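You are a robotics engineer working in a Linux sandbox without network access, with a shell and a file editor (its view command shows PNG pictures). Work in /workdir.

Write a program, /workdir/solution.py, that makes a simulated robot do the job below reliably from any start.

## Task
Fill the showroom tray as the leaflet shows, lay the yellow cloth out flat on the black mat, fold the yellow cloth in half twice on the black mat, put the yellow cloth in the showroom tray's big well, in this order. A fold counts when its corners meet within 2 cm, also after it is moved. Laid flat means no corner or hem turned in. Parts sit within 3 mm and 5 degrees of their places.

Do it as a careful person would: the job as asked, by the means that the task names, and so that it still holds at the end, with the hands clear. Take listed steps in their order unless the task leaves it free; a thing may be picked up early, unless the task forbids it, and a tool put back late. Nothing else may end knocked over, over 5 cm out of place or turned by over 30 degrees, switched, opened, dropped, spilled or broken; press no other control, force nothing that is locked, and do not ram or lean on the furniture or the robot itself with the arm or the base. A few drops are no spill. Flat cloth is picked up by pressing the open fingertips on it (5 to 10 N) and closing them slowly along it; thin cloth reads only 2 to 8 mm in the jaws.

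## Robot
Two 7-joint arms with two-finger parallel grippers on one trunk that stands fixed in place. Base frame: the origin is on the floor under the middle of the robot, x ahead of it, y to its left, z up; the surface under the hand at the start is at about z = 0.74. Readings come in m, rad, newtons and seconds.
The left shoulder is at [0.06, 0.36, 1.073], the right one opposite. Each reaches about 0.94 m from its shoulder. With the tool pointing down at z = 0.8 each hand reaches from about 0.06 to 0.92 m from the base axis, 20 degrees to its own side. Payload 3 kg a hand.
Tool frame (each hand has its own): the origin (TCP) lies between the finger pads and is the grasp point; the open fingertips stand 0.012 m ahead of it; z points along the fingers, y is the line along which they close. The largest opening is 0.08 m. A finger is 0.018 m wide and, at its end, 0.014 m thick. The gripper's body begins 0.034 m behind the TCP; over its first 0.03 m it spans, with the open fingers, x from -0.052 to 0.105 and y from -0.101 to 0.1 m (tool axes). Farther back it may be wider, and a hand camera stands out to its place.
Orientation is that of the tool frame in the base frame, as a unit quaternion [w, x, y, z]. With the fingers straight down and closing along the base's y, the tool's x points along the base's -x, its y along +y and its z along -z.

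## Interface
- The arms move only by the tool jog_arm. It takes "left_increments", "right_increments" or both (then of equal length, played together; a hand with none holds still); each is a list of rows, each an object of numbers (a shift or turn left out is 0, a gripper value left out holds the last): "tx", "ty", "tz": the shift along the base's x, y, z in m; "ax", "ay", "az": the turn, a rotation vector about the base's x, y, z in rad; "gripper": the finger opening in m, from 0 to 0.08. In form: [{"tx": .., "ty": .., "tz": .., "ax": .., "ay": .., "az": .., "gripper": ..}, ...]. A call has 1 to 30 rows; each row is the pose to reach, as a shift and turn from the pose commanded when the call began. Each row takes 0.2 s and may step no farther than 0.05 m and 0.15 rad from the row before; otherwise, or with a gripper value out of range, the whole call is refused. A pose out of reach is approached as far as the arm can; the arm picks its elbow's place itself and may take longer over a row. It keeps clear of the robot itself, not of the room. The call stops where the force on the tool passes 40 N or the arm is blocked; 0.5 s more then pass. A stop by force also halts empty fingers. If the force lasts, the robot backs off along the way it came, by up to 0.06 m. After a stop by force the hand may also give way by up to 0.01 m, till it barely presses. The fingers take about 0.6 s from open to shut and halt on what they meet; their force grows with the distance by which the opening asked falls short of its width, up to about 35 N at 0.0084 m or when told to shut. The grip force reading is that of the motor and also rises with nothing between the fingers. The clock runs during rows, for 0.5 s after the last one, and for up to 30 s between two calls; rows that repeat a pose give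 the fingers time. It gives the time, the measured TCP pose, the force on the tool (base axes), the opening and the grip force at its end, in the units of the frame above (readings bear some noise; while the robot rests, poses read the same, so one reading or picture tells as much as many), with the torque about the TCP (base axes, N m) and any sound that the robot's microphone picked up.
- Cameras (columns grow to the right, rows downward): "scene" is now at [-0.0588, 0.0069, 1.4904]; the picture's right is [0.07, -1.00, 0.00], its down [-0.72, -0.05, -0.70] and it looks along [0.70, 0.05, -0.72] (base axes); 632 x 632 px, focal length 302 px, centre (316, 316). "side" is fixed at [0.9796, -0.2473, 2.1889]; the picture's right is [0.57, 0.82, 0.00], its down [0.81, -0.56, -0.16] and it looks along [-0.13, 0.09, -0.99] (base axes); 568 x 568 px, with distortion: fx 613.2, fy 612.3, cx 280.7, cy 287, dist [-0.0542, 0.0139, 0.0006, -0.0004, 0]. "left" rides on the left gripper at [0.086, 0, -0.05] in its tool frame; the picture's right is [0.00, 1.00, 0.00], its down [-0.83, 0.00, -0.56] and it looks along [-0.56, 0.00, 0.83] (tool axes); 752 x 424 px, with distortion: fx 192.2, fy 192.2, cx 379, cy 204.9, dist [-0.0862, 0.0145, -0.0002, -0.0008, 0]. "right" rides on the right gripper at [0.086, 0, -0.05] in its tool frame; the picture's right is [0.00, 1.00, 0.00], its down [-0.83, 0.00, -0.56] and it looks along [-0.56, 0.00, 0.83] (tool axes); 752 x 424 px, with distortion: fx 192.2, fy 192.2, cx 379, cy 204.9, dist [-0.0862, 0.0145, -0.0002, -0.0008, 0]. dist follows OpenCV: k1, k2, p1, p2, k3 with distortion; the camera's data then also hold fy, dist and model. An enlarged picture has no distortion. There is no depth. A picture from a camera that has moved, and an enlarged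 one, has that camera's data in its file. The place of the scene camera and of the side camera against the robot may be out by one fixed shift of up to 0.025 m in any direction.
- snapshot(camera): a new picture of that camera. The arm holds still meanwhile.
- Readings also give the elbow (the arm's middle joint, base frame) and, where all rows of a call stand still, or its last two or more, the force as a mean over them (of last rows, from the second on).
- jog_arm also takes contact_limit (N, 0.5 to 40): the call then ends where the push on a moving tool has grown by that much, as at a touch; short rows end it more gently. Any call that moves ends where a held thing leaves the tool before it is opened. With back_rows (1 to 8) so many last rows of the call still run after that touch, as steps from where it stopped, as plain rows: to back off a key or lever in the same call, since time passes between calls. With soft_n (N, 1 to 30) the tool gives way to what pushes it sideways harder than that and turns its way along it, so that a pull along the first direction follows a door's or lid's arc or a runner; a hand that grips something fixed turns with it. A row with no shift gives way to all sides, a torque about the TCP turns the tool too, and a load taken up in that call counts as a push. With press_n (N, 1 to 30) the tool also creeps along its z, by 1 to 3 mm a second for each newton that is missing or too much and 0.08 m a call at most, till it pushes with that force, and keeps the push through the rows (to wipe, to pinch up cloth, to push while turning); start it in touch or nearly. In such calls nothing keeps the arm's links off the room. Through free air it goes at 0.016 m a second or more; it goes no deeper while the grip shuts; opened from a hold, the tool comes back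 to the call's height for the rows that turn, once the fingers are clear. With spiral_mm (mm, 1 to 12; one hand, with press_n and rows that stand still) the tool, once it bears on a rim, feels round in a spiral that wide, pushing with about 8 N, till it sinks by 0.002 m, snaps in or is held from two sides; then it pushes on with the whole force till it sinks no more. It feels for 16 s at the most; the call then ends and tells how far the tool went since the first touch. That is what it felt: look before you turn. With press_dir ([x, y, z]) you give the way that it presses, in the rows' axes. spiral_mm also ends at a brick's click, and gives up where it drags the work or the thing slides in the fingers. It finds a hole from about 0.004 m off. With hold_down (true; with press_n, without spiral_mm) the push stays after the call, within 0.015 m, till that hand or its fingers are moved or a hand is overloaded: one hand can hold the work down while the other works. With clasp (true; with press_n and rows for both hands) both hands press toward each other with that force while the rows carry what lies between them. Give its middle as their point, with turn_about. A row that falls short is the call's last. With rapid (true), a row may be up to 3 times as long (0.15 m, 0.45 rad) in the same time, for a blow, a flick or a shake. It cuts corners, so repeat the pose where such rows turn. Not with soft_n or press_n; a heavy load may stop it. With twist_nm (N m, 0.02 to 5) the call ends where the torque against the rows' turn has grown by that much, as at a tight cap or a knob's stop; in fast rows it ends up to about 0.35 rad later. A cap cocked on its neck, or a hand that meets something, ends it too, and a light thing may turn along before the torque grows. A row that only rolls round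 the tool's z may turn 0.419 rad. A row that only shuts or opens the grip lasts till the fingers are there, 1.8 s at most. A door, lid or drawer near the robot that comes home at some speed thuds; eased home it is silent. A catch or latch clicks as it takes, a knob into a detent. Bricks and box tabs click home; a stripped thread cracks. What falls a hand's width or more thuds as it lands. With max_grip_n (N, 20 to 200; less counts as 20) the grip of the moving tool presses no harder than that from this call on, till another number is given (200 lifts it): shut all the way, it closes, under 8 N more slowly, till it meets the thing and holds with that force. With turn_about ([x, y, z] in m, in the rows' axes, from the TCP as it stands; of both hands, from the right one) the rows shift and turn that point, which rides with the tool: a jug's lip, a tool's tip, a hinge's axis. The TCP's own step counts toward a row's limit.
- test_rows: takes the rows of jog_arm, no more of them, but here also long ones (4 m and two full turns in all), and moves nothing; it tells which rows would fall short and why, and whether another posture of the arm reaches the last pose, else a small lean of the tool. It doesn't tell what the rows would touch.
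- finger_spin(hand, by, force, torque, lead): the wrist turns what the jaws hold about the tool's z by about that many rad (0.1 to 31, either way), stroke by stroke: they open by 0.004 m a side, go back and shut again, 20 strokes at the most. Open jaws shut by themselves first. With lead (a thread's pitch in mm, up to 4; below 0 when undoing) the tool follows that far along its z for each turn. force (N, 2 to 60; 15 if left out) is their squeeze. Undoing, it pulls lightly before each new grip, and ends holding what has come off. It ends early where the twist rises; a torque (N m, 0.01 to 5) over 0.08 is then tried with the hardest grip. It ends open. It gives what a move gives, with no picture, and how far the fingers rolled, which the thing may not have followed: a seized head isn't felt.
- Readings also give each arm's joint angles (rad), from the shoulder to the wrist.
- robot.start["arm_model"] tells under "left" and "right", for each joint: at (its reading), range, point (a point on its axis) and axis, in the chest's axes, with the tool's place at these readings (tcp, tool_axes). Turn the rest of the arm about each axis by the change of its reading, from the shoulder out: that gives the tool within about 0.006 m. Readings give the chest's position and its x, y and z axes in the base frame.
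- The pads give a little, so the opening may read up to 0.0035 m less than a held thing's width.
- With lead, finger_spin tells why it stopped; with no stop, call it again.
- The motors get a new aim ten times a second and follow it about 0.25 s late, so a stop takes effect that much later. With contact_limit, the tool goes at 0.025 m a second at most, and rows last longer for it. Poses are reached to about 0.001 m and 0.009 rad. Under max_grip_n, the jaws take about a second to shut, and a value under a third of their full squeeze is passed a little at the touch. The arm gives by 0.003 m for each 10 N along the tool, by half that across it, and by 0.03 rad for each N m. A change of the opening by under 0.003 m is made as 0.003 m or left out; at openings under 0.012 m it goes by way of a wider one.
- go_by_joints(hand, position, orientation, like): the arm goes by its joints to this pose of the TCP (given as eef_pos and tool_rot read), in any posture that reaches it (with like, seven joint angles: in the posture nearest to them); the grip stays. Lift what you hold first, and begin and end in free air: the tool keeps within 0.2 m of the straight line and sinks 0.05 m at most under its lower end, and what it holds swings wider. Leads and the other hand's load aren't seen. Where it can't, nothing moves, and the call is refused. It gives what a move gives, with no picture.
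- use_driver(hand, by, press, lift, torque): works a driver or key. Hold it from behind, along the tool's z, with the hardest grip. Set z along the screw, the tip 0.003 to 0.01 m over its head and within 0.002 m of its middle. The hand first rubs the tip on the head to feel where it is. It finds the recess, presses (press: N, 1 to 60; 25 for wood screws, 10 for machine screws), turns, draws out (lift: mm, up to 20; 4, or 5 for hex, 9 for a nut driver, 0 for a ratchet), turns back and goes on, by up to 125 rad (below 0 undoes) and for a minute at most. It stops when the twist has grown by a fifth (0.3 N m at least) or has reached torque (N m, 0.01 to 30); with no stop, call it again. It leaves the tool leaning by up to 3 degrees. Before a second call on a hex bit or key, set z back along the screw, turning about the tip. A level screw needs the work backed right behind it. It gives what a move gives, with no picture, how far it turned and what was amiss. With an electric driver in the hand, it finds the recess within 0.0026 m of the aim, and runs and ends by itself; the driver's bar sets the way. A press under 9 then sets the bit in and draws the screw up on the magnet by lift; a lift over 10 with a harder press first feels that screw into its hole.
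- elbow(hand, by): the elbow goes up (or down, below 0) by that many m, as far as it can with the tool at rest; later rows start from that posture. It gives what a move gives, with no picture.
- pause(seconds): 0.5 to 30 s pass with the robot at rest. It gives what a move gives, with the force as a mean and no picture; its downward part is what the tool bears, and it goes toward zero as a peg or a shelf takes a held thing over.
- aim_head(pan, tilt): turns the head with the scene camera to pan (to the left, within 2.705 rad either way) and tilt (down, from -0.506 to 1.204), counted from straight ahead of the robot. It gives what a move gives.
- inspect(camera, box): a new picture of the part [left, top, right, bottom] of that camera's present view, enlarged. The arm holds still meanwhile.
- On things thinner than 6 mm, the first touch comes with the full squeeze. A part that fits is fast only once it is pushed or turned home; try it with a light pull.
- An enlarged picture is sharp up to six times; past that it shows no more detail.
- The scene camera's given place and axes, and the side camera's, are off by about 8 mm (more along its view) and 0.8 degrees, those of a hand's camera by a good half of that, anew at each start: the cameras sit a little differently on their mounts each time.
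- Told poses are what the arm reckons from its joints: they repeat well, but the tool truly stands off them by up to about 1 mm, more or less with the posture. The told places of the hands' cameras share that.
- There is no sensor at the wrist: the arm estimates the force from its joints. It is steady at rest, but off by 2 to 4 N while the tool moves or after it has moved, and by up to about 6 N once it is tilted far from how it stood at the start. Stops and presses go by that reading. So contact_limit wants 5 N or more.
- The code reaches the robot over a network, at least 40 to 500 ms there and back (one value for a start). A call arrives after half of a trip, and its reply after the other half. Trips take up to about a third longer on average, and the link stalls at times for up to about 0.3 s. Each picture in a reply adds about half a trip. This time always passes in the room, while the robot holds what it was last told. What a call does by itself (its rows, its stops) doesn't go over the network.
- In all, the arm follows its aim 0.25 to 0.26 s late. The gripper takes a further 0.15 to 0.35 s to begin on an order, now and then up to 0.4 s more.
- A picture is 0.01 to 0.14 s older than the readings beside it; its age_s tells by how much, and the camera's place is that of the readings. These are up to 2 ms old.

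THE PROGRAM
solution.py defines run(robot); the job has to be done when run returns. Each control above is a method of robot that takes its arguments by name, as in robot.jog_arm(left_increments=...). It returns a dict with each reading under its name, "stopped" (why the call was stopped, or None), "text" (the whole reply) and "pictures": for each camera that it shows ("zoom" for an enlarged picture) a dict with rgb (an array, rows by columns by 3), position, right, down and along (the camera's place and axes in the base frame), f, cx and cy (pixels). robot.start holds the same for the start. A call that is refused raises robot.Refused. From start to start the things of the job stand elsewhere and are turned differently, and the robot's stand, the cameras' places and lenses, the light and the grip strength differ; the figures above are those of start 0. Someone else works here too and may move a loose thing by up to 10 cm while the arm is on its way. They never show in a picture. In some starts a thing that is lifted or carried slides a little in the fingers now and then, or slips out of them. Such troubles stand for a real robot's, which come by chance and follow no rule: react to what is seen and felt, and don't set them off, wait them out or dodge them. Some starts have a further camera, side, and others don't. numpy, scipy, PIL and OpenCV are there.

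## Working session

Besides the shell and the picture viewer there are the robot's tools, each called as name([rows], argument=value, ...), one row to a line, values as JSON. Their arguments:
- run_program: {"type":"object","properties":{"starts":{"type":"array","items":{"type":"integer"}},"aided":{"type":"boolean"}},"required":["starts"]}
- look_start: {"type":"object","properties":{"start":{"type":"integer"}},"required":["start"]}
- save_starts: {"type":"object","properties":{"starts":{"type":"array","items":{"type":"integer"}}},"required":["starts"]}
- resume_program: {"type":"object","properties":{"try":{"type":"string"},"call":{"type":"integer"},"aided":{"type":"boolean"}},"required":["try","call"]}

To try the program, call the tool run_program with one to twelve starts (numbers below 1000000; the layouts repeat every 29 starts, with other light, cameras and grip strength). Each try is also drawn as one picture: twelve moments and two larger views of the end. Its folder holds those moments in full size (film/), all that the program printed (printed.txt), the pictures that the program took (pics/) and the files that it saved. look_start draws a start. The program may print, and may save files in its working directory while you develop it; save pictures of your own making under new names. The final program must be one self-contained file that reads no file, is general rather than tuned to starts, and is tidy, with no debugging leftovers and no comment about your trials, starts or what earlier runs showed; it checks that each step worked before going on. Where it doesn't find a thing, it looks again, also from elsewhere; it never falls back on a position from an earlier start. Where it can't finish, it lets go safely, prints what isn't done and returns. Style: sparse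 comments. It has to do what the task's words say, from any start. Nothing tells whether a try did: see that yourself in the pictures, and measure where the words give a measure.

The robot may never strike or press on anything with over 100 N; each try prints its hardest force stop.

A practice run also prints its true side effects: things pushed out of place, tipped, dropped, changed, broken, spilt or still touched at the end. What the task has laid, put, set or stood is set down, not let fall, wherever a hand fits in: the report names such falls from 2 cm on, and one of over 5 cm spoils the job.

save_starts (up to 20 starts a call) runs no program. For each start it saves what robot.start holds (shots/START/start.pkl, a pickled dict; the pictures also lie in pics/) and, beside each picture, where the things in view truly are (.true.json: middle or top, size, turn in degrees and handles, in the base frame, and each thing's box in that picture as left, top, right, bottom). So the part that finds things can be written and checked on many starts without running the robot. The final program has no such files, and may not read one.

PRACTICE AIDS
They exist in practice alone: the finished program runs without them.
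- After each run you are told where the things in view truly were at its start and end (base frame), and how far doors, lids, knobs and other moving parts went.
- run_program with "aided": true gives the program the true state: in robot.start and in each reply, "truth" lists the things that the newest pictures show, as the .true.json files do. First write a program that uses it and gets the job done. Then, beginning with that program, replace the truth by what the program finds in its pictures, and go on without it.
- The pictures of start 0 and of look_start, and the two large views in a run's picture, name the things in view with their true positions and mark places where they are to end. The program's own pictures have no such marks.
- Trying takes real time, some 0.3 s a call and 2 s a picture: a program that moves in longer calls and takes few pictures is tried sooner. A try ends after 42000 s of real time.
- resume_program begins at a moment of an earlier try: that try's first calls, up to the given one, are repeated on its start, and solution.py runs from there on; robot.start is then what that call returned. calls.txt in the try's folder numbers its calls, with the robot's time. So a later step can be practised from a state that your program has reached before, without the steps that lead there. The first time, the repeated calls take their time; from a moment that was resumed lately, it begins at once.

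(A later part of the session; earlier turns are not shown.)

```bash
cd /workdir && cat src/e_cloth.py
```

```text
# ---------------------------------------------------------------- seeing the cloth

SIDE, CELL, FRINGE = 0.27, 0.001, 0.002
AHEAD, LEFT = np.eye(2)
Tip = collections.namedtuple('Tip', 'pos inward merit index')


class Outline:
    """The rim of the yellow area that a view shows at this height, anticlockwise in steps of a millimetre.

    Its corners are the outermost points near right, far right, far left and near left.
    """

    def __init__(self, view, z, middle):
        grid = mesh(middle - 0.33, middle + 0.33, CELL)
        pixels = view.project(np.dstack([grid, np.full(grid.shape[:2], z)]))
        shown = view.sees(pixels, 1) & (sample(hand_mask(view), pixels) == 0)
        mask = ((sample(tint(view, 'yellow'), pixels) > 0.5) & shown).astype(np.uint8)
        mask = cv2.morphologyEx(mask, cv2.MORPH_CLOSE, np.ones((3, 3), np.uint8))
        rims = cv2.findContours(mask, cv2.RETR_EXTERNAL, cv2.CHAIN_APPROX_NONE)[0]
        rim = max(rims, key=cv2.contourArea, default=np.zeros((1, 1, 2), np.int32))
        self.z, self.area = z, cv2.contourArea(rim) * CELL ** 2
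        self.found = self.area > 0.004
        if not self.found:
            return
        self.middle = grid[cv2.drawContours(0 * mask, [rim], 0, 1, cv2.FILLED) > 0].mean(0)
        self.whole = ndimage.binary_erosion(shown, iterations=3)[rim[:, 0, 1], rim[:, 0, 0]].mean() > 0.98
        loop = grid[rim[:, 0, 1], rim[:, 0, 0]][np.arange(-1, len(rim))]
        run = np.r_[0, np.cumsum(np.linalg.norm(np.diff(ndimage.gaussian_filter1d(loop, 1, axis=0), axis=0), axis=1))]
        self.points = np.stack([np.interp(np.arange(0, run[-1], CELL), run, loop[:, k]) for k in range(2)], -1)
        self.tips = [self.tip(view, k) for k in self.bends()]
        axis = along(wrap(math.radians(cv2.minAreaRect((self.points / CELL).astype(np.float32))[2]), QUARTER))
        self.corners = np.array([self.points[np.argmax(self.points @ (ahead * axis + left * perp(axis)))]
                                 for ahead, left in ((-1, -1), (1, -1), (1, 1), (-1, 1))])
        hems = np.roll(self.corners, -1, axis=0) - self.corners
        depth = np.min([(self.points - a) @ perp(unit(hem)) for a, hem in zip(self.corners, hems)], axis=0)
        self.sides, self.dent, self.bulge = np.linalg.norm(hems, axis=1), depth.max(), -depth.min()

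    def stretch(self, first, last):
        return self.points[np.arange(first, last + 1) % len(self.points)]

    def bends(self):
        back, ahead = (np.roll(self.points, n, axis=0) - self.points for n in (14, -14))
        turn = np.arctan2(ahead[:, 0] * back[:, 1] - ahead[:, 1] * back[:, 0], -(ahead * back).sum(1))
        return np.flatnonzero((turn > 0.5) & (turn == ndimage.maximum_filter1d(turn, 25, mode='wrap')))

    def tip(self, view, k):
        """A bend of the rim, with a merit that tells how much it looks like one of the cloth's own corners."""
        sides, rough = [], 0.0
        for points in (self.stretch(k + 3, k + 28), self.stretch(k - 28, k - 3)):
            _, spread, axes = np.linalg.svd(points - points.mean(0))
            sides.append(axes[0] * np.sign(axes[0] @ (points.mean(0) - self.points[k])))
            rough += spread[1] / 5
        blunt = math.acos(np.clip(sides[0] @ sides[1], -1, 1)) - QUARTER
        patch = self.points[k] + lattice(*[np.linspace(0.006, 0.036, 11)] * 2) @ np.array(sides)
        light = sample(cv2.blur(view.rgb[..., 0], (3, 3)), view.project(np.c_[patch, np.full(len(patch), self.z)]))
        shade = light.std() / max(light.mean(), 1)
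        merit = math.exp(-(blunt / (0.5 if blunt > 0 else 1.0)) ** 2 - (rough / 0.004) ** 2 - (shade / 0.12) ** 2)
        return Tip(self.points[k], unit(sides[0] + sides[1]), merit, k)

    def edge_point(self, direction, start=None):
        """Where a line from the middle leaves the cloth in this direction."""
        offsets = self.points - (self.middle if start is None else start)
        return self.points[np.argmax(offsets @ direction - 30 * np.abs(offsets @ perp(direction)))] - FRINGE * direction

    def still_in(self, view, spot):
        """Whether this newer view shows the rim near that spot in the same place."""
        chords = np.roll(self.points, -15, axis=0) - np.roll(self.points, 15, axis=0)
        inward = perp(chords.T).T / np.linalg.norm(chords, axis=1, keepdims=True)
        probes = self.points + 0.012 * np.array([inward, -inward])
        pixels = view.project(np.dstack([probes, np.full(probes.shape[:2], self.z)]))
        shown = (view.sees(pixels, 2) & (sample(hand_mask(view), pixels) == 0)).all(0)
        shown &= np.linalg.norm(self.points - spot, axis=1) < 0.17
        inside, outside = sample(tint(view, 'yellow'), pixels)[:, shown] > 0.5
        return np.sum(~inside | outside) <= 0.2 * shown.sum()


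def front_edge(view, mat, table):
    """How far ahead the table begins: at the first big change of colour on this side of the mat."""
    grid = mesh(mat.pos[:2] - [MAT.half[0] + 0.15, 0.15], mat.pos[:2] + [-MAT.half[0] - 0.012, 0.15], 0.002)[::-1]
    pixels = view.project(np.dstack([grid, np.full(grid.shape[:2], table)]))
    colours = sample(view.rgb, pixels).astype(float)
    clear = view.sees(pixels, 1) & (sample(hand_mask(view), pixels) == 0) & (sample(tint(view, 'yellow'), pixels) < 0.1)
    clear &= clear[:5].all(0)
    change = np.linalg.norm(colours - np.median(colours[:5], axis=0), axis=-1)
    steps = np.flatnonzero((((change > 35) & clear).sum(1) > 0.6 * clear.sum(1)) & (clear.sum(1) > 15))
    return [grid[step, 0, 0] for step in steps[:1]]


# ---------------------------------------------------------------- handling the cloth

class Hands:
    """Moves with cloth in the fingers. A grip is the fingertips' offset from the held middle, and the hand's angles."""

    def __init__(self, room):
        self.room, self.rig = room, room.rig
        self.surface, self.push = room.mat.pos[2], 0
        self.bench = np.array([room.mat.pos[0] - 0.05, max(0.03, room.tray.pos[1] + 0.27)])

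    def toe(self, arm, spot, yaw, pitches):
        """The pose with the fingertips' lowest edge on this spot, at the first of these pitches in reach."""
        for pitch in pitches:
            toe = tool_rot([yaw, pitch, 0]) @ [-0.009 * np.sign(pitch), 0, TIP]
            pose = arm.unwrap(np.r_[at(spot, self.surface + 0.001) - toe, yaw, pitch, 0])
            if min(arm.slack([pose, raised(pose, 0.05)])) > 0.008:
                return pose
        return None

    def held(self, grips, middle, rise, tilt=0 * UP):
        """Poses for these grips; a hand leans toward its shoulder as far as it must to get there."""
        poses = {}
        for arm, (offset, angles) in grips.items():
            point, axis = at(middle + offset, self.surface + rise), at(perp(along(arm.azimuth(middle + offset))), 0)
            for lean in np.arange(0, 0.31 + min(3 * rise, 0.4), 0.05):
                rot = rot_vec(-lean * axis) @ rot_vec(tilt) @ tool_rot(angles)
                poses[arm] = np.r_[point - TIP * rot[:, 2], tool_angles(rot, angles[0])]
                if arm.slack(poses[arm]) > 0.015:
                    break
        return poses

    def fits(self, poses):
        return all(pose is not None and arm.slack(pose) > 0.005 and
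                   min(self.room.gaps(arm, raised(pose, 0.004), 0.04, self.room.parts).values()) > 0
                   for arm, pose in poses.items())

    def grips(self, arms):
        """The held middle and the grips, as the hands stand."""
        tips = {arm: (arm.pos + TIP * arm.rot[:, 2])[:2] for arm in arms}
        middle = np.mean(list(tips.values()), axis=0)
        return middle, {arm: (tips[arm] - middle, arm.angles.copy()) for arm in arms}

    def rise(self, arms, by=0.1):
        return self.rig.go({arm: [raised(arm.pose, min(by, 0.02)), raised(arm.pose, by)] for arm in arms}, speed=0.1)

    def withdraw(self):
        """Bring both hands up and well apart."""
        rig = self.rig
        low = [arm for arm in rig.arms if arm.pos[2] < self.surface + 0.1]
        if low:
            self.rise(low)
        if rig.left.pos[1] - rig.right.pos[1] < 0.3:
            rig.go({arm: [arm.pose + [0, arm.side * 0.14, 0.03, 0, 0, 0]] for arm in rig.arms})

    def approach(self, cloth, poses, opening):
        """Bring the open hands over these poses; tell whether they got there and the cloth is still as it was."""
        room, rig = self.room, self.rig
        self.withdraw()
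        for arm in rig.arms:
            if arm not in poses:
                room.park(arm)
        for arm, pose in poses.items():
            apart = at(arm.side * 0.12 * LEFT * (len(poses) - 1), 0.13)
            if not room.travel(arm, pose + np.r_[apart, 0, 0, 0], opening):
                return False
        arm = next(iter(poses))
        return rig.go({arm: [raised(pose, 0.06)] for arm, pose in poses.items()}, opening=opening) and \
            (cloth is None or cloth.still_in(arm.camera.snap(), poses[arm][:2]))

    def land(self, poses, force):
        """Press the fingertips down with this force, over and above what the arms read in free air."""
        if not self.rig.go({arm: [raised(pose, 0.006)] for arm, pose in poses.items()}, speed=0.07):
            return False
        self.push = force + float(np.clip(max(arm.read('ft_force')[2] for arm in poses), 0, 5))
        for _ in range(3):
            self.press(poses, [next(iter(poses)).opening] * 5)
            note('landed', self.push, poses)
            if min(arm.read('ft_force')[2] for arm in poses) > self.push - 2.5:
                break
        return not self.rig.last['stopped']

    def press(self, arms, openings, drift=0 * AHEAD):
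        """Take the pressing fingers through these openings; the hand drifts in step with them."""
        rows = {}
        for arm in arms:
            rows[arm] = [dict(zip(('gripper', 'tx', 'ty'), map(float, np.r_[w, drift * (w - arm.opening)])))
                         for w in openings]
            arm.opening = float(openings[-1])
        return self.rig.jog(rows, press_n=self.push, press_dir=[0, 0, -1], max_grip_n=200)

    def pinch(self, cloth, poses, opening=0.04, toward=None):
        """Gather the top layer between the fingertips; a hand that misses tries again, a little toward that point."""
        if not self.approach(cloth, poses, opening):
            return False
        empty = poses
        for force in (5.5, 7.5, 9):
            if not self.land(empty, force):
                break
            if self.press(empty, np.r_[np.arange(opening, 0, -0.005)[1:], 0, 0, 0])['stopped']:
                self.press(empty, [0] * 4)
            self.rise(empty, 0.012)
            note('pinched', *[arm.width for arm in poses])
            empty = {arm: pose if toward is None else pose + np.r_[0.008 * unit(toward - pose[:2]), 0, 0, 0, 0]
                     for arm, pose in empty.items() if not self.holds(arm)}
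            if not empty:
                return True
            for arm in empty:
                arm.grip(opening)
        self.let_go(poses)
        return False

    @staticmethod
    def holds(arm):
        return 0.0008 < arm.width < 0.02

    def let_go(self, arms):
        openings = {arm: np.maximum((0.012, 0.02, 0.025, 0.025, 0.025), arm.opening) for arm in arms}
        self.rig.jog({arm: [{'gripper': float(w)} for w in openings[arm]] for arm in arms})
        for arm in arms:
            arm.opening = float(openings[arm][-1])
        self.rise(arms)

    def carry(self, grips, *place, **options):
        """Take the held cloth to this middle, rise and tilt; if that fails, put it down."""
        poses = self.held(grips, *place)
        for _ in range(3):
            self.rig.go({arm: [pose] for arm, pose in poses.items()}, **options)
            if not all(map(self.holds, grips)):
                break
            if 'contact_limit' in options or all(norm(arm.pos - pose[:3]) < 0.01 for arm, pose in poses.items()):
                return True
            if not any(arm.lost for arm in grips):
                break
        note('carry failed', self.rig.last['stopped'], *[arm.width for arm in grips])
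        self.put_down(list(grips))
        return False

    def put_down(self, arms):
        """Feel the way down to the free part of the table with whatever is still held, and let go."""
        if any(map(self.holds, arms)):
            middle = self.grips(arms)[0]
            shift, drop = self.bench - middle, self.surface + 0.05 - min(arm.pos[2] for arm in arms)
            lift = (0.25 + drop) * (self.room.off_tray(middle) < 0.05)
            for step in (at(0 * shift, lift), at(shift + 0.04 * AHEAD, 0), at(-0.12 * AHEAD, drop - lift)):
                self.rig.go({arm: [arm.pose + np.r_[step, 0, 0, 0]] for arm in arms}, speed=0.05, contact_limit=12)
        self.let_go(arms)

    def lay(self, grips, end, way, length, tilt):
        """Lay the hanging cloth out behind the hands, which go that way to the end."""
        tilt = tilt * at(perp(way), 0)
        return self.carry(grips, end - (length + 0.04) * way, length + 0.01, tilt, speed=0.15) and \
            self.carry(grips, end - 0.04 * way, 0.022, tilt / (1 + (length > 0.2)), speed=0.11) and \
            self.carry(grips, end, 0.009, tilt * (length < 0.2), speed=0.06)

    def slide(self, spot, shift):
        """Draw the cloth along under the open fingertips."""
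        for pitch, arm, turn in itertools.product((0, 0.15, 0.3, 0.45, 0.6), self.rig.arms, (0, math.pi)):
            start, end = (self.toe(arm, p, heading(shift) + turn, [pitch]) for p in (spot, spot + shift + 0.008 * unit(shift)))
            if self.fits({arm: start}) and self.fits({arm: end}) and abs(start[3] - end[3]) < 1:
                if not (self.approach(None, {arm: start}, 0.07) and self.land({arm: start}, 4.5)):
                    return False
                ends = [arm.pose + np.r_[shift + extra * unit(shift), 0, 0, 0, 0] for extra in (0.008, 0)]
                arm.go(*ends, speed=0.05, press_n=self.push, press_dir=[0, 0, -1])
                return self.rise([arm], 0.06)
        return False


class Folder(Hands):
    def __init__(self, room):
        super().__init__(room)
        self.where, self.home = room.mat.pos[:2], room.mat.pos[:2] - [0.03, 0.033]
        self.fronts, self.rucks, self.missed, self.areas = [], [], [], []
        self.folds = self.moves = 0
        self.over_edge = self.laid = self.peeled = False
        self.chance = np.random.default_rng(0)

    @property
    def front(self):
        return float(np.median(self.fronts or [self.room.mat.pos[0] - MAT.half[0] - 0.03]))

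    # -- looking

    def view_of(self, spot):
        """A picture from straight above, clear of the fingers."""
        room, rig = self.room, self.rig
        arm = rig.left if spot[1] > room.tray.pos[1] + 0.2 else rig.right
        self.withdraw()
        room.park(rig.other(arm))
        yaw = arm.azimuth(spot)
        eye = at(spot - 0.1 * along(yaw), self.surface + 0.35)
        room.travel(arm, np.r_[eye - tool_rot([yaw, 0.6, 0]) @ LENS_PLACE, yaw, 0.6, 0], 0.08)
< truncated lines 283-290 >
...(self.where) + 0.004, self.where)
                self.fronts += front_edge(view, room.mat, room.table)
                if not cloth.found:
                    break
                off, self.where = norm(cloth.middle - self.where), cloth.middle
                if cloth.whole and off < 0.1:
                    break
            if cloth.found:
                note('look', cloth, self)
                return cloth
        raise Trouble('the cloth was not found')

    def hanging(self, middle, rise):
        """The length and the area of the cloth as it hangs from the hands, seen from the head."""
        points = lattice([middle[0]], middle[1] + np.arange(-0.2, 0.2, 0.004), self.surface + np.arange(rise, 0, -0.004))
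        view = self.rig.head.zoom(points)
        mask = sample(tint(view, 'yellow'), view.project(points)).reshape(100, -1) > 0.5
        note('hanging', view)
        return 0.004 * np.sum(mask.sum(0) > 10), 0.004 ** 2 * mask.sum()

    # -- laying it flat

    def pairs(self, cloth):
        """Ways to take two tips of the cloth: (merit, spots for the left and the right hand, side that they lie on)."""
        for a, b in itertools.permutations(cloth.tips, 2):
            line, span = unit(a.pos - b.pos), norm(a.pos - b.pos)
            way = np.sign((cloth.middle - a.pos) @ perp(line))
            spots = np.array([tip.pos + 0.024 * tip.inward + 0.008 * way * perp(line) for tip in (a, b)])
            if norm(spots[0] - spots[1]) < 0.095 or abs(wrap(heading(spots[0] - spots[1]) - 1.75)) > 1.15:
                continue
            first, last = (a.index, b.index)[::-int(way)]
            between = cloth.stretch(first, last + len(cloth.points) * (last < first))
            notch = np.max((between - a.pos) @ perp(line) * way)
            spoilt = sum(norm(spot - other) < 0.035 for spot in spots for other in self.rucks + self.missed)
            hem = math.exp(-((len(between) * CELL - SIDE) / 0.035) ** 2) * (cloth.area > 0.4 * SIDE ** 2)
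            merit = a.merit + b.merit + (1 + hem) * math.sqrt(a.merit * b.merit) + min(span, SIDE) + 0.5 * hem - \
                25 * notch - 0.5 * (way > 0) - 0.4 * spoilt
            yield merit + self.chance.normal(0, 0.2 * (len(self.areas) > 4)), spots, way

    def stance(self, spots):
        """Poses of both hands on these spots, back to back, if there are any."""
        line = spots[0] - spots[1]
        for skew in (0, -0.25, 0.25, -0.5, 0.5, -0.7):
            yaw, room = heading(line) + skew, norm(line) * math.cos(skew)
            poses = {arm: self.toe(arm, spot, yaw + math.pi * (arm.side < 0), (0, -0.15, -0.3)[2 * (room < 0.19):])
                     for arm, spot in zip(self.rig.arms, spots)}
            if room > 0.094 and abs(wrap(yaw - 1.75)) < 1 and self.fits(poses):
                return poses
        return None

    def choose(self, cloth):
        """The best pair of tips, with the shift that first brings it within reach."""
        options = []
        for merit, spots, way in sorted(self.pairs(cloth), key=lambda pair: -pair[0])[:8]:
            toward = self.bench - spots.mean(0)
            shifts = [size * unit(toward) for size in np.r_[0, np.arange(0.04, norm(toward) + 0.04, 0.03)]]
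            shift = next((shift for shift in shifts if self.stance(spots + 0.7 * shift)), None)
            if shift is not None:
                options.append((merit - 0.5 * (1 + self.moves) ** 2 * shift.any(), spots, way, shift))
        return max(options, key=lambda option: option[0], default=None)

    def spread(self, cloth):
        """Take two tips, pull the cloth taut between them and lay it out."""
        rig, arms, choice = self.rig, self.rig.arms, self.choose(cloth)
        if choice is None or len(self.areas) > 1 and max(self.areas[-2:] + [cloth.area]) < 0.5 * SIDE ** 2:
            return self.fetch(cloth)
        merit, spots, way, shift = choice
        note('pair', round(merit, 2), *spots, way, shift)
        if shift.any():
            return self.move(cloth, shift)
        if not self.pinch(None, self.stance(spots), toward=cloth.middle):
            return self.missed.extend(spots)
        middle, grips = self.grips(arms)

        def apart(width, spacing):
            return {arm: (arm.side * spacing / 2 * LEFT, np.array([arm.side * QUARTER, -0.3 * (width < 0.19), 0]))
                    for arm in arms}

        width = 2 * norm(grips[rig.left][0]) - 0.003
        self.areas.append(cloth.area)
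        self.where, self.rucks, self.missed, self.moves = self.bench, [], [], 0
        if not (self.carry(grips, middle, 0.12, speed=0.15) and self.carry(apart(width, width), self.bench, 0.3) and
                self.carry(apart(width, 0.36), self.bench, 0.3, speed=0.025, contact_limit=5)):
            return None
        width = 2 * norm(self.grips(arms)[1][rig.left][0]) - 0.008
        length, area = self.hanging(self.bench, 0.3)
        note('taut', round(width, 3), round(length, 3), round(area / SIDE ** 2, 2))
        grips = apart(width, width)
        # Held by a whole hem, it is let go over the table's edge, where the pinched rucks fall open.
        self.over_edge = not self.over_edge and way < 0 and 0.2 < width < SIDE and area > 0.68 * SIDE ** 2 and length > 0.19
        if self.over_edge:
            end, way, tilt = np.array([self.front - 0.03, self.home[1]]), -AHEAD, 0.6
        else:
            ends = [np.array([self.front + ahead, self.bench[1] + max(0, width / 2 - 0.13)]) for ahead in np.arange(0.3, 0.23, -0.01)]
            end, way, tilt = next((end for end in ends if self.fits(self.held(grips, end, 0.009))), ends[-1]), AHEAD, 0
            self.rucks = [end + offset for offset, _ in grips.values()]
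        self.where = end - 0.11 * way
        if self.lay(grips, end, way, np.clip(length, 0.21, 0.25), tilt):
            self.let_go(arms)
        return None

    def move(self, cloth, shift):
        """Draw the whole cloth along by its leading side."""
        self.moves += 1
        if self.moves < 6 and self.slide(cloth.edge_point(unit(shift)) - 0.025 * unit(shift), shift):
            self.where, self.rucks = cloth.middle + shift, [ruck + shift for ruck in self.rucks]
        else:
            self.fetch(cloth)

    def fetch(self, cloth):
        """Lift the cloth by one tip, so that its folds fall open, and lay it out where both hands get at it."""
        tips = [(tip.merit, tip.pos + 0.026 * tip.inward) for tip in cloth.tips] + [(0, cloth.middle)]
        tips.sort(key=lambda tip: sum(norm(tip[1] - other) < 0.03 for other in self.missed) - tip[0])
        for (_, spot), arm, turn in itertools.product(tips, self.rig.arms, (0, 0.8, 1.6, 2.4)):
            square = heading(spot - cloth.middle) + turn
            pose = self.toe(arm, spot, square, (0, 0.3, 0.6))
            if pose is not None:
                pose[2] += self.room.floor(spot) - self.room.table
            if self.fits({arm: pose}):
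                break
        else:
            raise Trouble('the cloth is out of reach')
        note('fetch', arm.name, spot)
        if not self.pinch(None, {arm: pose}, toward=cloth.middle):
            return self.missed.append(spot)
        middle, grips = self.grips([arm])
        end = np.array([self.front + 0.13, self.bench[1] + 0.22])
        upright = {arm: (0 * end, arm.angles * [1, 0, 0])}
        upright[arm][1][0] = arm.azimuth(end) + arm.side * np.clip(arm.side * (arm.angles[0] - arm.azimuth(middle)), 1, 4)
        self.where, self.rucks, self.missed, self.areas, self.moves = end - 0.18 * LEFT, [end], [], [], 0
        if self.carry(grips, middle, 0.2, speed=0.12) and self.carry(upright, middle, 0.38, speed=0.15) and \
                self.lay(upright, end, LEFT, 0.33, 0):
            self.let_go([arm])
        return None

    # -- folding

    def fold_once(self, cloth):
        """Lift the flat cloth by the middles of its side hems, and lay it down doubled."""
        near_right, far_right, far_left, near_left = cloth.corners
        across = unit(far_left + near_left - far_right - near_right)
        middles = (far_left + near_left) / 2, (far_right + near_right) / 2
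        poses = {}
        for arm, middle in zip(self.rig.arms, middles):
            spot = cloth.edge_point(arm.side * across, middle) - arm.side * 0.008 * across
            spot += perp(across) * ((middle - spot) @ perp(across))
            poses[arm] = self.toe(arm, spot, heading(arm.side * across), (0, -0.15, -0.3, -0.35))
        if not self.fits(poses):
            return self.move(cloth, self.home - 0.025 * AHEAD - cloth.middle)
        if not self.pinch(cloth, poses):
            return None
        middle, grips = self.grips(poses)
        end = np.array([self.room.mat.pos[0] - MAT.half[0] + 0.02, self.home[1]])
        square = {arm: (arm.side * norm(offset) * LEFT, np.array([arm.side * QUARTER, angles[1], 0]))
                  for arm, (offset, angles) in grips.items()}
        self.folds, self.moves, self.where = 1, 0, end + 0.07 * AHEAD
        self.laid = self.peeled = False
        if self.carry(grips, middle, 0.145, speed=0.12) and self.lay(square, end, -AHEAD, SIDE / 2, 0.3):
            self.let_go(poses)
        return None

    def peel(self, cloth, edge, ahead):
        """Draw the upper hem back with one fingertip while the other holds the cloth down."""
        arm = self.rig.left
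        poses = {arm: self.toe(arm, edge - 0.04 * ahead, heading(ahead) + QUARTER, (0,))}
        if not (self.fits(poses) and self.approach(cloth, poses, 0.046) and self.land(poses, 5.5)):
            return False
        self.press(poses, (0.042, 0.038, 0.034, 0.03, 0.03, 0.03), ahead / 2)
        return self.rise(poses)

    def fold_again(self, cloth):
        """Lift the strip by the middles of its fold and of its lower hem, and lay it down doubled."""
        left, right = self.rig.arms
        near_right, far_right, far_left, near_left = cloth.corners
        ahead = -perp(unit(far_left + near_left - far_right - near_right))
        middle, yaw = cloth.corners.mean(0), heading(ahead)
        if not self.peeled:
            self.peeled = self.peel(cloth, cloth.edge_point(ahead, middle), ahead)
            cloth = self.look()
        hem, fold = cloth.edge_point(ahead, middle), cloth.edge_point(-ahead, middle)
        for skew in (0, 0.15, 0.3):
            poses = {left: self.toe(left, hem - 0.004 * ahead, yaw, (-0.3, -0.15)),
                     right: self.toe(right, fold + (0.004 + 0.027 * skew) * ahead, yaw + skew, (0.5, 0.65))}
            if self.fits(poses):
                break
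        self.moves += 1
        if self.moves > 4 or not self.fits(poses):
            self.folds = self.moves = 0
        if not (self.folds and self.peeled and self.pinch(cloth, poses)):
            return
        middle, grips = self.grips(poses)
        if not self.carry(grips, middle, 0.035, speed=0.1):
            return
        view, under = left.camera.snap(), hem - lattice(np.linspace(0.008, 0.024, 5), (-0.004, 0, 0.004)) @ [ahead, perp(ahead)]
        lying = sample(tint(view, 'yellow'), view.project(np.c_[under, np.full(len(under), self.surface)])).mean()
        note('under', view, lying)
        if lying > 0.4:
            self.peeled = False
            if self.carry(grips, middle, 0.009, speed=0.05):
                self.let_go(poses)
            return
        end = np.array([middle[0], max(0.14, self.room.mat.pos[1] - MAT.half[1] + 0.02)])
        self.folds, self.moves, self.where = 2, 0, end + 0.07 * LEFT
        if self.carry(grips, middle, 0.145, speed=0.1) and self.lay(grips, end, -perp(ahead), SIDE / 2, 0.2):
            self.let_go(poses)

    def stow(self, cloth):
        """Lift the packet by its closed corner and lay it along the diagonal of the big well."""
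        arm, tray = self.rig.right, self.room.tray
        inward = unit(cloth.corners[2] - cloth.corners[0])
        pose = self.toe(arm, cloth.edge_point(-inward, cloth.corners[0]) + 0.012 * inward, heading(inward), (0.3, 0.45, 0.6))
        if pose is None:
            return self.move(cloth, 0.03 * unit(arm.shoulder[:2] - cloth.middle))
        if not self.pinch(cloth, {arm: raised(pose, 0.002)}, 0.06, cloth.middle):
            return None
        middle, grips = self.grips([arm])
        way = along(tray.yaw + 1.5 * QUARTER)
        turned = {arm: (0 * way, arm.angles + [wrap(heading(-way) - arm.angles[0]), 0, 0])}
        end, floor = tray.pos[:2] + 0.075 * way, tray.pos[2] - self.surface
        self.where = tray.pos[:2]
        if self.carry(grips, middle, 0.22, speed=0.1) and \
                all(self.carry(turned, end - back * way, floor + rise, speed=speed) for back, rise, speed in
                    ((0.185, 0.213, 0.15), (0.18, 0.178, 0.08), (0.04, 0.028, 0.08), (0, 0.009, 0.08))):
            self.let_go([arm])
        return None

    # -- the whole

    @staticmethod
    def measures(cloth, depth, width, short, long, flaw):
        """Whether the cloth lies as a neat rectangle of this size, square to the robot."""
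        off = cloth.sides - [depth, width, depth, width]
        return -short < off.min() and off.max() < long and cloth.dent < flaw and cloth.bulge < 0.02 and \
            abs(heading(cloth.corners[1] - cloth.corners[0])) < 0.3

    def flat(self, cloth):
        diagonals = np.linalg.norm(cloth.corners[:2] - cloth.corners[2:], axis=1)
        return self.measures(cloth, SIDE, SIDE, 0.012, 0.02, 0.008) and diagonals.min() > 0.372 and cloth.area > SIDE ** 2

    def on_mat(self, cloth):
        return self.room.off_mat(cloth.points).max() < 0

    def in_well(self, cloth):
        tray = self.room.tray
        return rim_distance((cloth.points - tray.pos[:2]) @ tray.rot[:2, :2], (0.087, 0.089), 0).max() < 0.006

    def finish(self):
        for _ in range(50):
            cloth = self.look()
            if self.folds == 2 and self.measures(cloth, SIDE / 2, SIDE / 2, 0.025, 0.025, 0.03):
                if self.in_well(cloth):
                    return
                if self.on_mat(cloth):
                    self.stow(cloth)
                    continue
            if self.folds and self.measures(cloth, SIDE / 2, SIDE, 0.015, 0.015, 0.015) and self.on_mat(cloth):
                self.fold_again(cloth)
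                continue
            self.folds, self.laid = 0, self.flat(cloth) and (self.laid or self.on_mat(cloth))
            if self.room.off_tray(cloth.points).min() < 0:
                self.fetch(cloth)
            elif cloth.points[:, 0].min() < self.front + 0.004:
                self.move(cloth, max(0.06, self.home[0] + SIDE / 2 - cloth.edge_point(AHEAD)[0]) * AHEAD)
            elif not self.flat(cloth):
                self.spread(cloth)
            elif not self.laid:
                self.move(cloth, self.home - cloth.middle)
            else:
                self.fold_once(cloth)
        raise Trouble('the cloth would not come right')
```

```bash
cd /workdir && sed -n 278,295p src/e_cloth.py; cat src/f_main.py; cat dev/y.py dev/m_cloth.py dev/k2.py dev/mk.sh
```

```text
        self.withdraw()
        room.park(rig.other(arm))
        yaw = arm.azimuth(spot)
        eye = at(spot - 0.1 * along(yaw), self.surface + 0.35)
        room.travel(arm, np.r_[eye - tool_rot([yaw, 0.6, 0]) @ LENS_PLACE, yaw, 0.6, 0], 0.08)
        return arm.camera.zoom(cube(at(spot, self.surface), [0.24, 0.24, 0]))

    def look(self):
        room = self.room
        for self.where in (self.where, room.mat.pos[:2], self.bench, room.tray.pos[:2]):
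            for _ in range(3):
                view = self.view_of(self.where)
                cloth = Outline(view, room.floor(self.where) + 0.004, self.where)
                self.fronts += front_edge(view, room.mat, room.table)
                if not cloth.found:
                    break
                off, self.where = norm(cloth.middle - self.where), cloth.middle
                if cloth.whole and off < 0.1:


# ---------------------------------------------------------------- the job

def fill_tray(room):
    room.find_tray()
    room.find_leaflet()
    missing = room.survey(STOCK)
    if missing:
        raise Trouble('not all parts were found')
    room.calibrate()
    room.find_mat()
    Filler(room).fill()


def fold_cloth(room):
    Folder(room).finish()


def clear_hands(room):
    """Set down whatever is still held, and take both hands up and away."""
    for arm in room.rig.arms:
        if arm.opening == 0:
            arm.go(level(arm.pose, room.table + TIP), speed=0.025, contact_limit=7)
            arm.grip(min(arm.width + 0.012, 0.08))
        if arm.pos[2] < room.table + 0.15:
            arm.go(level(arm.pose, room.table + 0.16), speed=0.1)
    for arm in room.rig.arms * bool(room.tray):
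        room.park(arm)


def run(robot):
    room = Room(Rig(robot))
    left = ['fill the showroom tray', 'lay the cloth flat, fold it twice and put it in the big well']
    try:
        for step in (fill_tray, fold_cloth):
            step(room)
            left.pop(0)
    except (Trouble, robot.Refused) as trouble:
        print(f"Not done: {'; '.join(left)} ({trouble})")
    clear_hands(room)

K = dict(over=0.005, side=0.0, peel=True, open2=0.04, drag=0.04, trace=True, spot=0.0, pitch=-0.3, inside=0.004, tilt=0.2)
def trace(tag, F, c=None, cam=None):
    arm = F.rig.right
    v = cam.snap() if cam else F.rig.head.zoom(cube(at(F.grips([arm])[0] + [0.03, 0.0] if c is None else c, 0.8), [0.08, 0.14, 0.09]))
    im = v.rgb[..., ::-1].copy()
    if cam: im = im[:, 164:588].copy()
    cv2.putText(im, '%s %.0f' % (tag, SPY[0].t), (5, 30), 0, 1.0, (0, 0, 255), 2); SHOTS.append(im); sheet()
    print('%.0f' % SPY[0].t, '  ', tag, np.round(SPY[0].own() * 1000).astype(int).tolist(), 'max', gaps4().max())
def fold1(F, cloth):
    near_right, far_right, far_left, near_left = cloth.corners
    across = unit(far_left + near_left - far_right - near_right)
    middles = (far_left + near_left) / 2, (far_right + near_right) / 2
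    poses = {}
    for arm, middle in zip(F.rig.arms, middles):
        spot = cloth.edge_point(arm.side * across, middle) - arm.side * 0.008 * across
        spot += perp(across) * ((middle - spot) @ perp(across) - K['over'])
        poses[arm] = F.toe(arm, spot, heading(arm.side * across), (0, -0.15, -0.3, -0.35))
    assert F.fits(poses) and F.pinch(cloth, poses)
    middle, grips = F.grips(poses)
    end = np.array([F.room.mat.pos[0] - MAT.half[0] + 0.02, F.home[1]])
    square = {arm: (arm.side * norm(offset) * LEFT, np.array([arm.side * QUARTER, angles[1], 0])) for arm, (offset, angles) in grips.items()}
    F.folds, F.where = 1, end + 0.07 * AHEAD
    if F.carry(grips, middle, 0.145, speed=0.12) and F.lay(square, end, -AHEAD, SIDE / 2, 0.3): F.let_go(poses)
def hem_shot(F, cloth):
    p = cloth.edge_point(AHEAD); v = F.rig.left.camera.zoom(cube(at(p, 0.745), [0.03, 0.06, 0]))
    g = mesh(p - 0.06, p + 0.06, 0.0003)[::-1, ::-1]; im = sample(v.rgb, v.project(np.dstack([g, np.full(g.shape[:2], 0.744)])))[..., ::-1].copy(); SHOTS.append(im); sheet()
def fold2(F, cloth):
    left, right = F.rig.arms
    near_right, far_right, far_left, near_left = cloth.corners
    ahead = -perp(unit(far_left + near_left - far_right - near_right))
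    middle, yaw = cloth.corners.mean(0) + K['side'] * perp(ahead), heading(ahead)
    if K['peel']: F.peel(cloth, cloth.edge_point(ahead, middle), ahead); cloth = F.look(); hem_shot(F, cloth)
    hem, fold = cloth.edge_point(ahead, middle), cloth.edge_point(-ahead, middle)
    poses = {left: F.toe(left, hem - K['inside'] * ahead, yaw, (K['pitch'], -0.15)), right: F.toe(right, fold + 0.004 * ahead, yaw, (0.5, 0.65))}
    print('fits', F.fits(poses))
    assert F.pinch(None, poses, K['open2'])
    middle, grips = F.grips(poses)
    assert F.carry(grips, middle, 0.035, speed=0.1); trace('35', F, cam=left.camera)
    end = np.array([middle[0], max(0.14, F.room.mat.pos[1] - MAT.half[1] + 0.02)]); way = -perp(ahead); tilt = K['tilt'] * at(perp(way), 0); L = SIDE / 2
    F.folds, F.where = 2, end + 0.07 * LEFT
    assert F.carry(grips, middle, 0.145, speed=0.1); trace('hang', F, cam=left.camera)
    for back, rise, speed in ((L + K['drag'], L + 0.01, 0.15), (0.7 * L + K['drag'], 0.7 * L + 0.014, 0.11), (K['drag'], 0.022, 0.11), (0, 0.009, 0.06)):
        assert F.carry(grips, end - back * way, rise, tilt, speed=speed)
        if K['trace']: trace('lay', F, cam=left.camera)
    F.let_go(poses)
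def stow2(F, cloth):
    arm, tray = F.rig.right, F.room.tray
    near_right, far_right, far_left, near_left = cloth.corners
    inward = unit(far_left + near_left - far_right - near_right); mid = cloth.middle - K['spot'] * perp(inward)
    edge, opening = cloth.edge_point(-inward, mid), 0.04
    poses = {arm: F.toe(arm, edge + 0.008 * inward, heading(inward) + QUARTER, (0,))}
    print('stow pose', poses[arm], F.fits(poses))
    assert F.approach(None, poses, opening) and F.land(poses, 5.5)
    F.press(poses, np.r_[np.arange(opening, 0, -0.005)[1:], 0, 0, 0], -inward / 2); F.rise(poses, 0.012); print('  width', arm.width); trace('held', F, cam=arm.camera)
    middle, grips = F.grips([arm]); way = -along(tray.yaw)
    turned = {arm: (0 * way, arm.angles + [wrap(heading(way) - heading(-inward)), 0, 0])}
    end, floor = tray.pos[:2] + 0.06 * way + K['spot'] * perp(way), tray.pos[2] - F.surface; F.where = tray.pos[:2]
    tilt = K['tilt'] * at(perp(way), 0)
    assert F.carry(grips, middle, 0.05, speed=0.05); trace('up', F)
    assert F.carry(grips, middle, 0.17, speed=0.08)
    for back, rise, speed in ((0.175, 0.16, 0.12), (0.16, 0.125, 0.08), (0.04, 0.03, 0.08), (0, 0.012, 0.06)):
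        assert F.carry(turned, end - back * way, floor + rise, tilt, speed=speed)
        if K['trace']: trace('stow', F, cam=arm.camera)
    F.let_go([arm])
def base_of(robot): return {882: 125, 930: 125, 870: 132, 809: 116, 958: 118, 813: 131}[int(robot.start['time_s'])]
def job(robot):
    room = resumed(robot, base_of(robot)); F = Folder(room); F.where = F.home; F.fronts = [room.mat.pos[0] - 0.22]
    F.where = F.where - [0.07, 0]; cloth = F.look()
    fold2(F, cloth); cloth = F.look(); trace('packet', F, F.where)
    stow2(F, cloth); F.look(); trace('end', F, F.where)
def run(robot): guarded(robot, job)

def gaps4():
    c = SPY[0].own(); return np.round([norm(c[i] - c[j]) * 1000 for i, j in ((0, 1), (1, 2), (2, 3), (3, 0), (0, 2), (1, 3))]).astype(int)
_note = note
def note(tag, *a):
    if tag == 'look':
        o, F = a; c = SPY[0].cloth
        print('%.0f' % SPY[0].t, 'LOOK f%d' % F.folds, '%.0f%%' % (o.area / 0.000729), 'at', np.round(o.middle * 1000).astype(int), 'sides', np.round(o.sides * 1000).astype(int), 'diag', np.round(np.linalg.norm(o.corners[:2] - o.corners[2:], axis=1) * 1000).astype(int), 'dent %.0f bulge %.0f' % (o.dent * 1000, o.bulge * 1000), '| open', c['lies_open'], 'gaps', gaps4(), 'top', c['top_z'])
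        top('%d' % SPY[0].t, o); STUCK.append(SPY[0].t)
        if len(STUCK) > 3 and STUCK[-1] == STUCK[-3]: raise Trouble('stuck')
        if len(STUCK) >= LIMIT[0]: raise Trouble('limit')
    elif tag == 'hanging':
        SHOTS.append(a[0].rgb[..., ::-1].copy()); sheet()
    elif tag == 'under':
        SHOTS.append(a[0].rgb[:, 164:588, ::-1].copy()); sheet(); print('    under %.2f' % a[1], gaps4())
    elif tag == 'landed':
        LAND.append('%.0f:' % a[0] + ','.join('%.1f/%.1f' % (arm.read('ft_force')[2], 1000 * (arm.pos[2] - p[2])) for arm, p in a[1].items()))
    elif tag == 'pinched':
        print('    pinched', *a, '|', *LAND); LAND.clear()
    else: _note(tag, *a)
def wrapped(name):
    plain = getattr(Folder, name)
    def f(self, *a, **k):
        print('%.0f' % SPY[0].t, ' >', name, *[np.round(x, 3) for x in a if isinstance(x, np.ndarray)]); r = plain(self, *a, **k)
        if STOP and name == STOP[0]: self.look(); raise Trouble('stop')
        return r
    setattr(Folder, name, f)
LAND = []; LIMIT = [22]; STOP = []; STUCK = []
for _n in ('spread', 'move', 'fetch', 'fold_once', 'fold_again', 'stow'): wrapped(_n)

def job(robot):
    rig = Rig(robot); room = Room(rig); fill_tray(room)
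    print('%.0f' % SPY[0].t, 'TRAY FILLED')
    pickle.dump(dict(start={k: robot.start[k] for k in ('arm_model', 'chest position')}, cams={c.name: (c.mount.tolist(), c.gain.tolist()) for c in (rig.head, rig.left.camera, rig.right.camera)},
                     well=room.tray.pos.tolist(), leaflet=[v.tolist() for v in room.leaflet]), open('base.pkl', 'wb'))
    F = Folder(room)
    try: F.finish()
    finally: print('front', F.front, 'mat', room.mat.pos)
    clear_hands(room); return 'done'
def run(robot): guarded(robot, job)
#!/bin/bash
cd /workdir; cat src/*.py dev/dbg.py dev/hooks.py dev/bases_data.py dev/res.py $(for j in $@; do echo dev/$j.py; done) > solution.py; python3 -m py_compile solution.py; date
```

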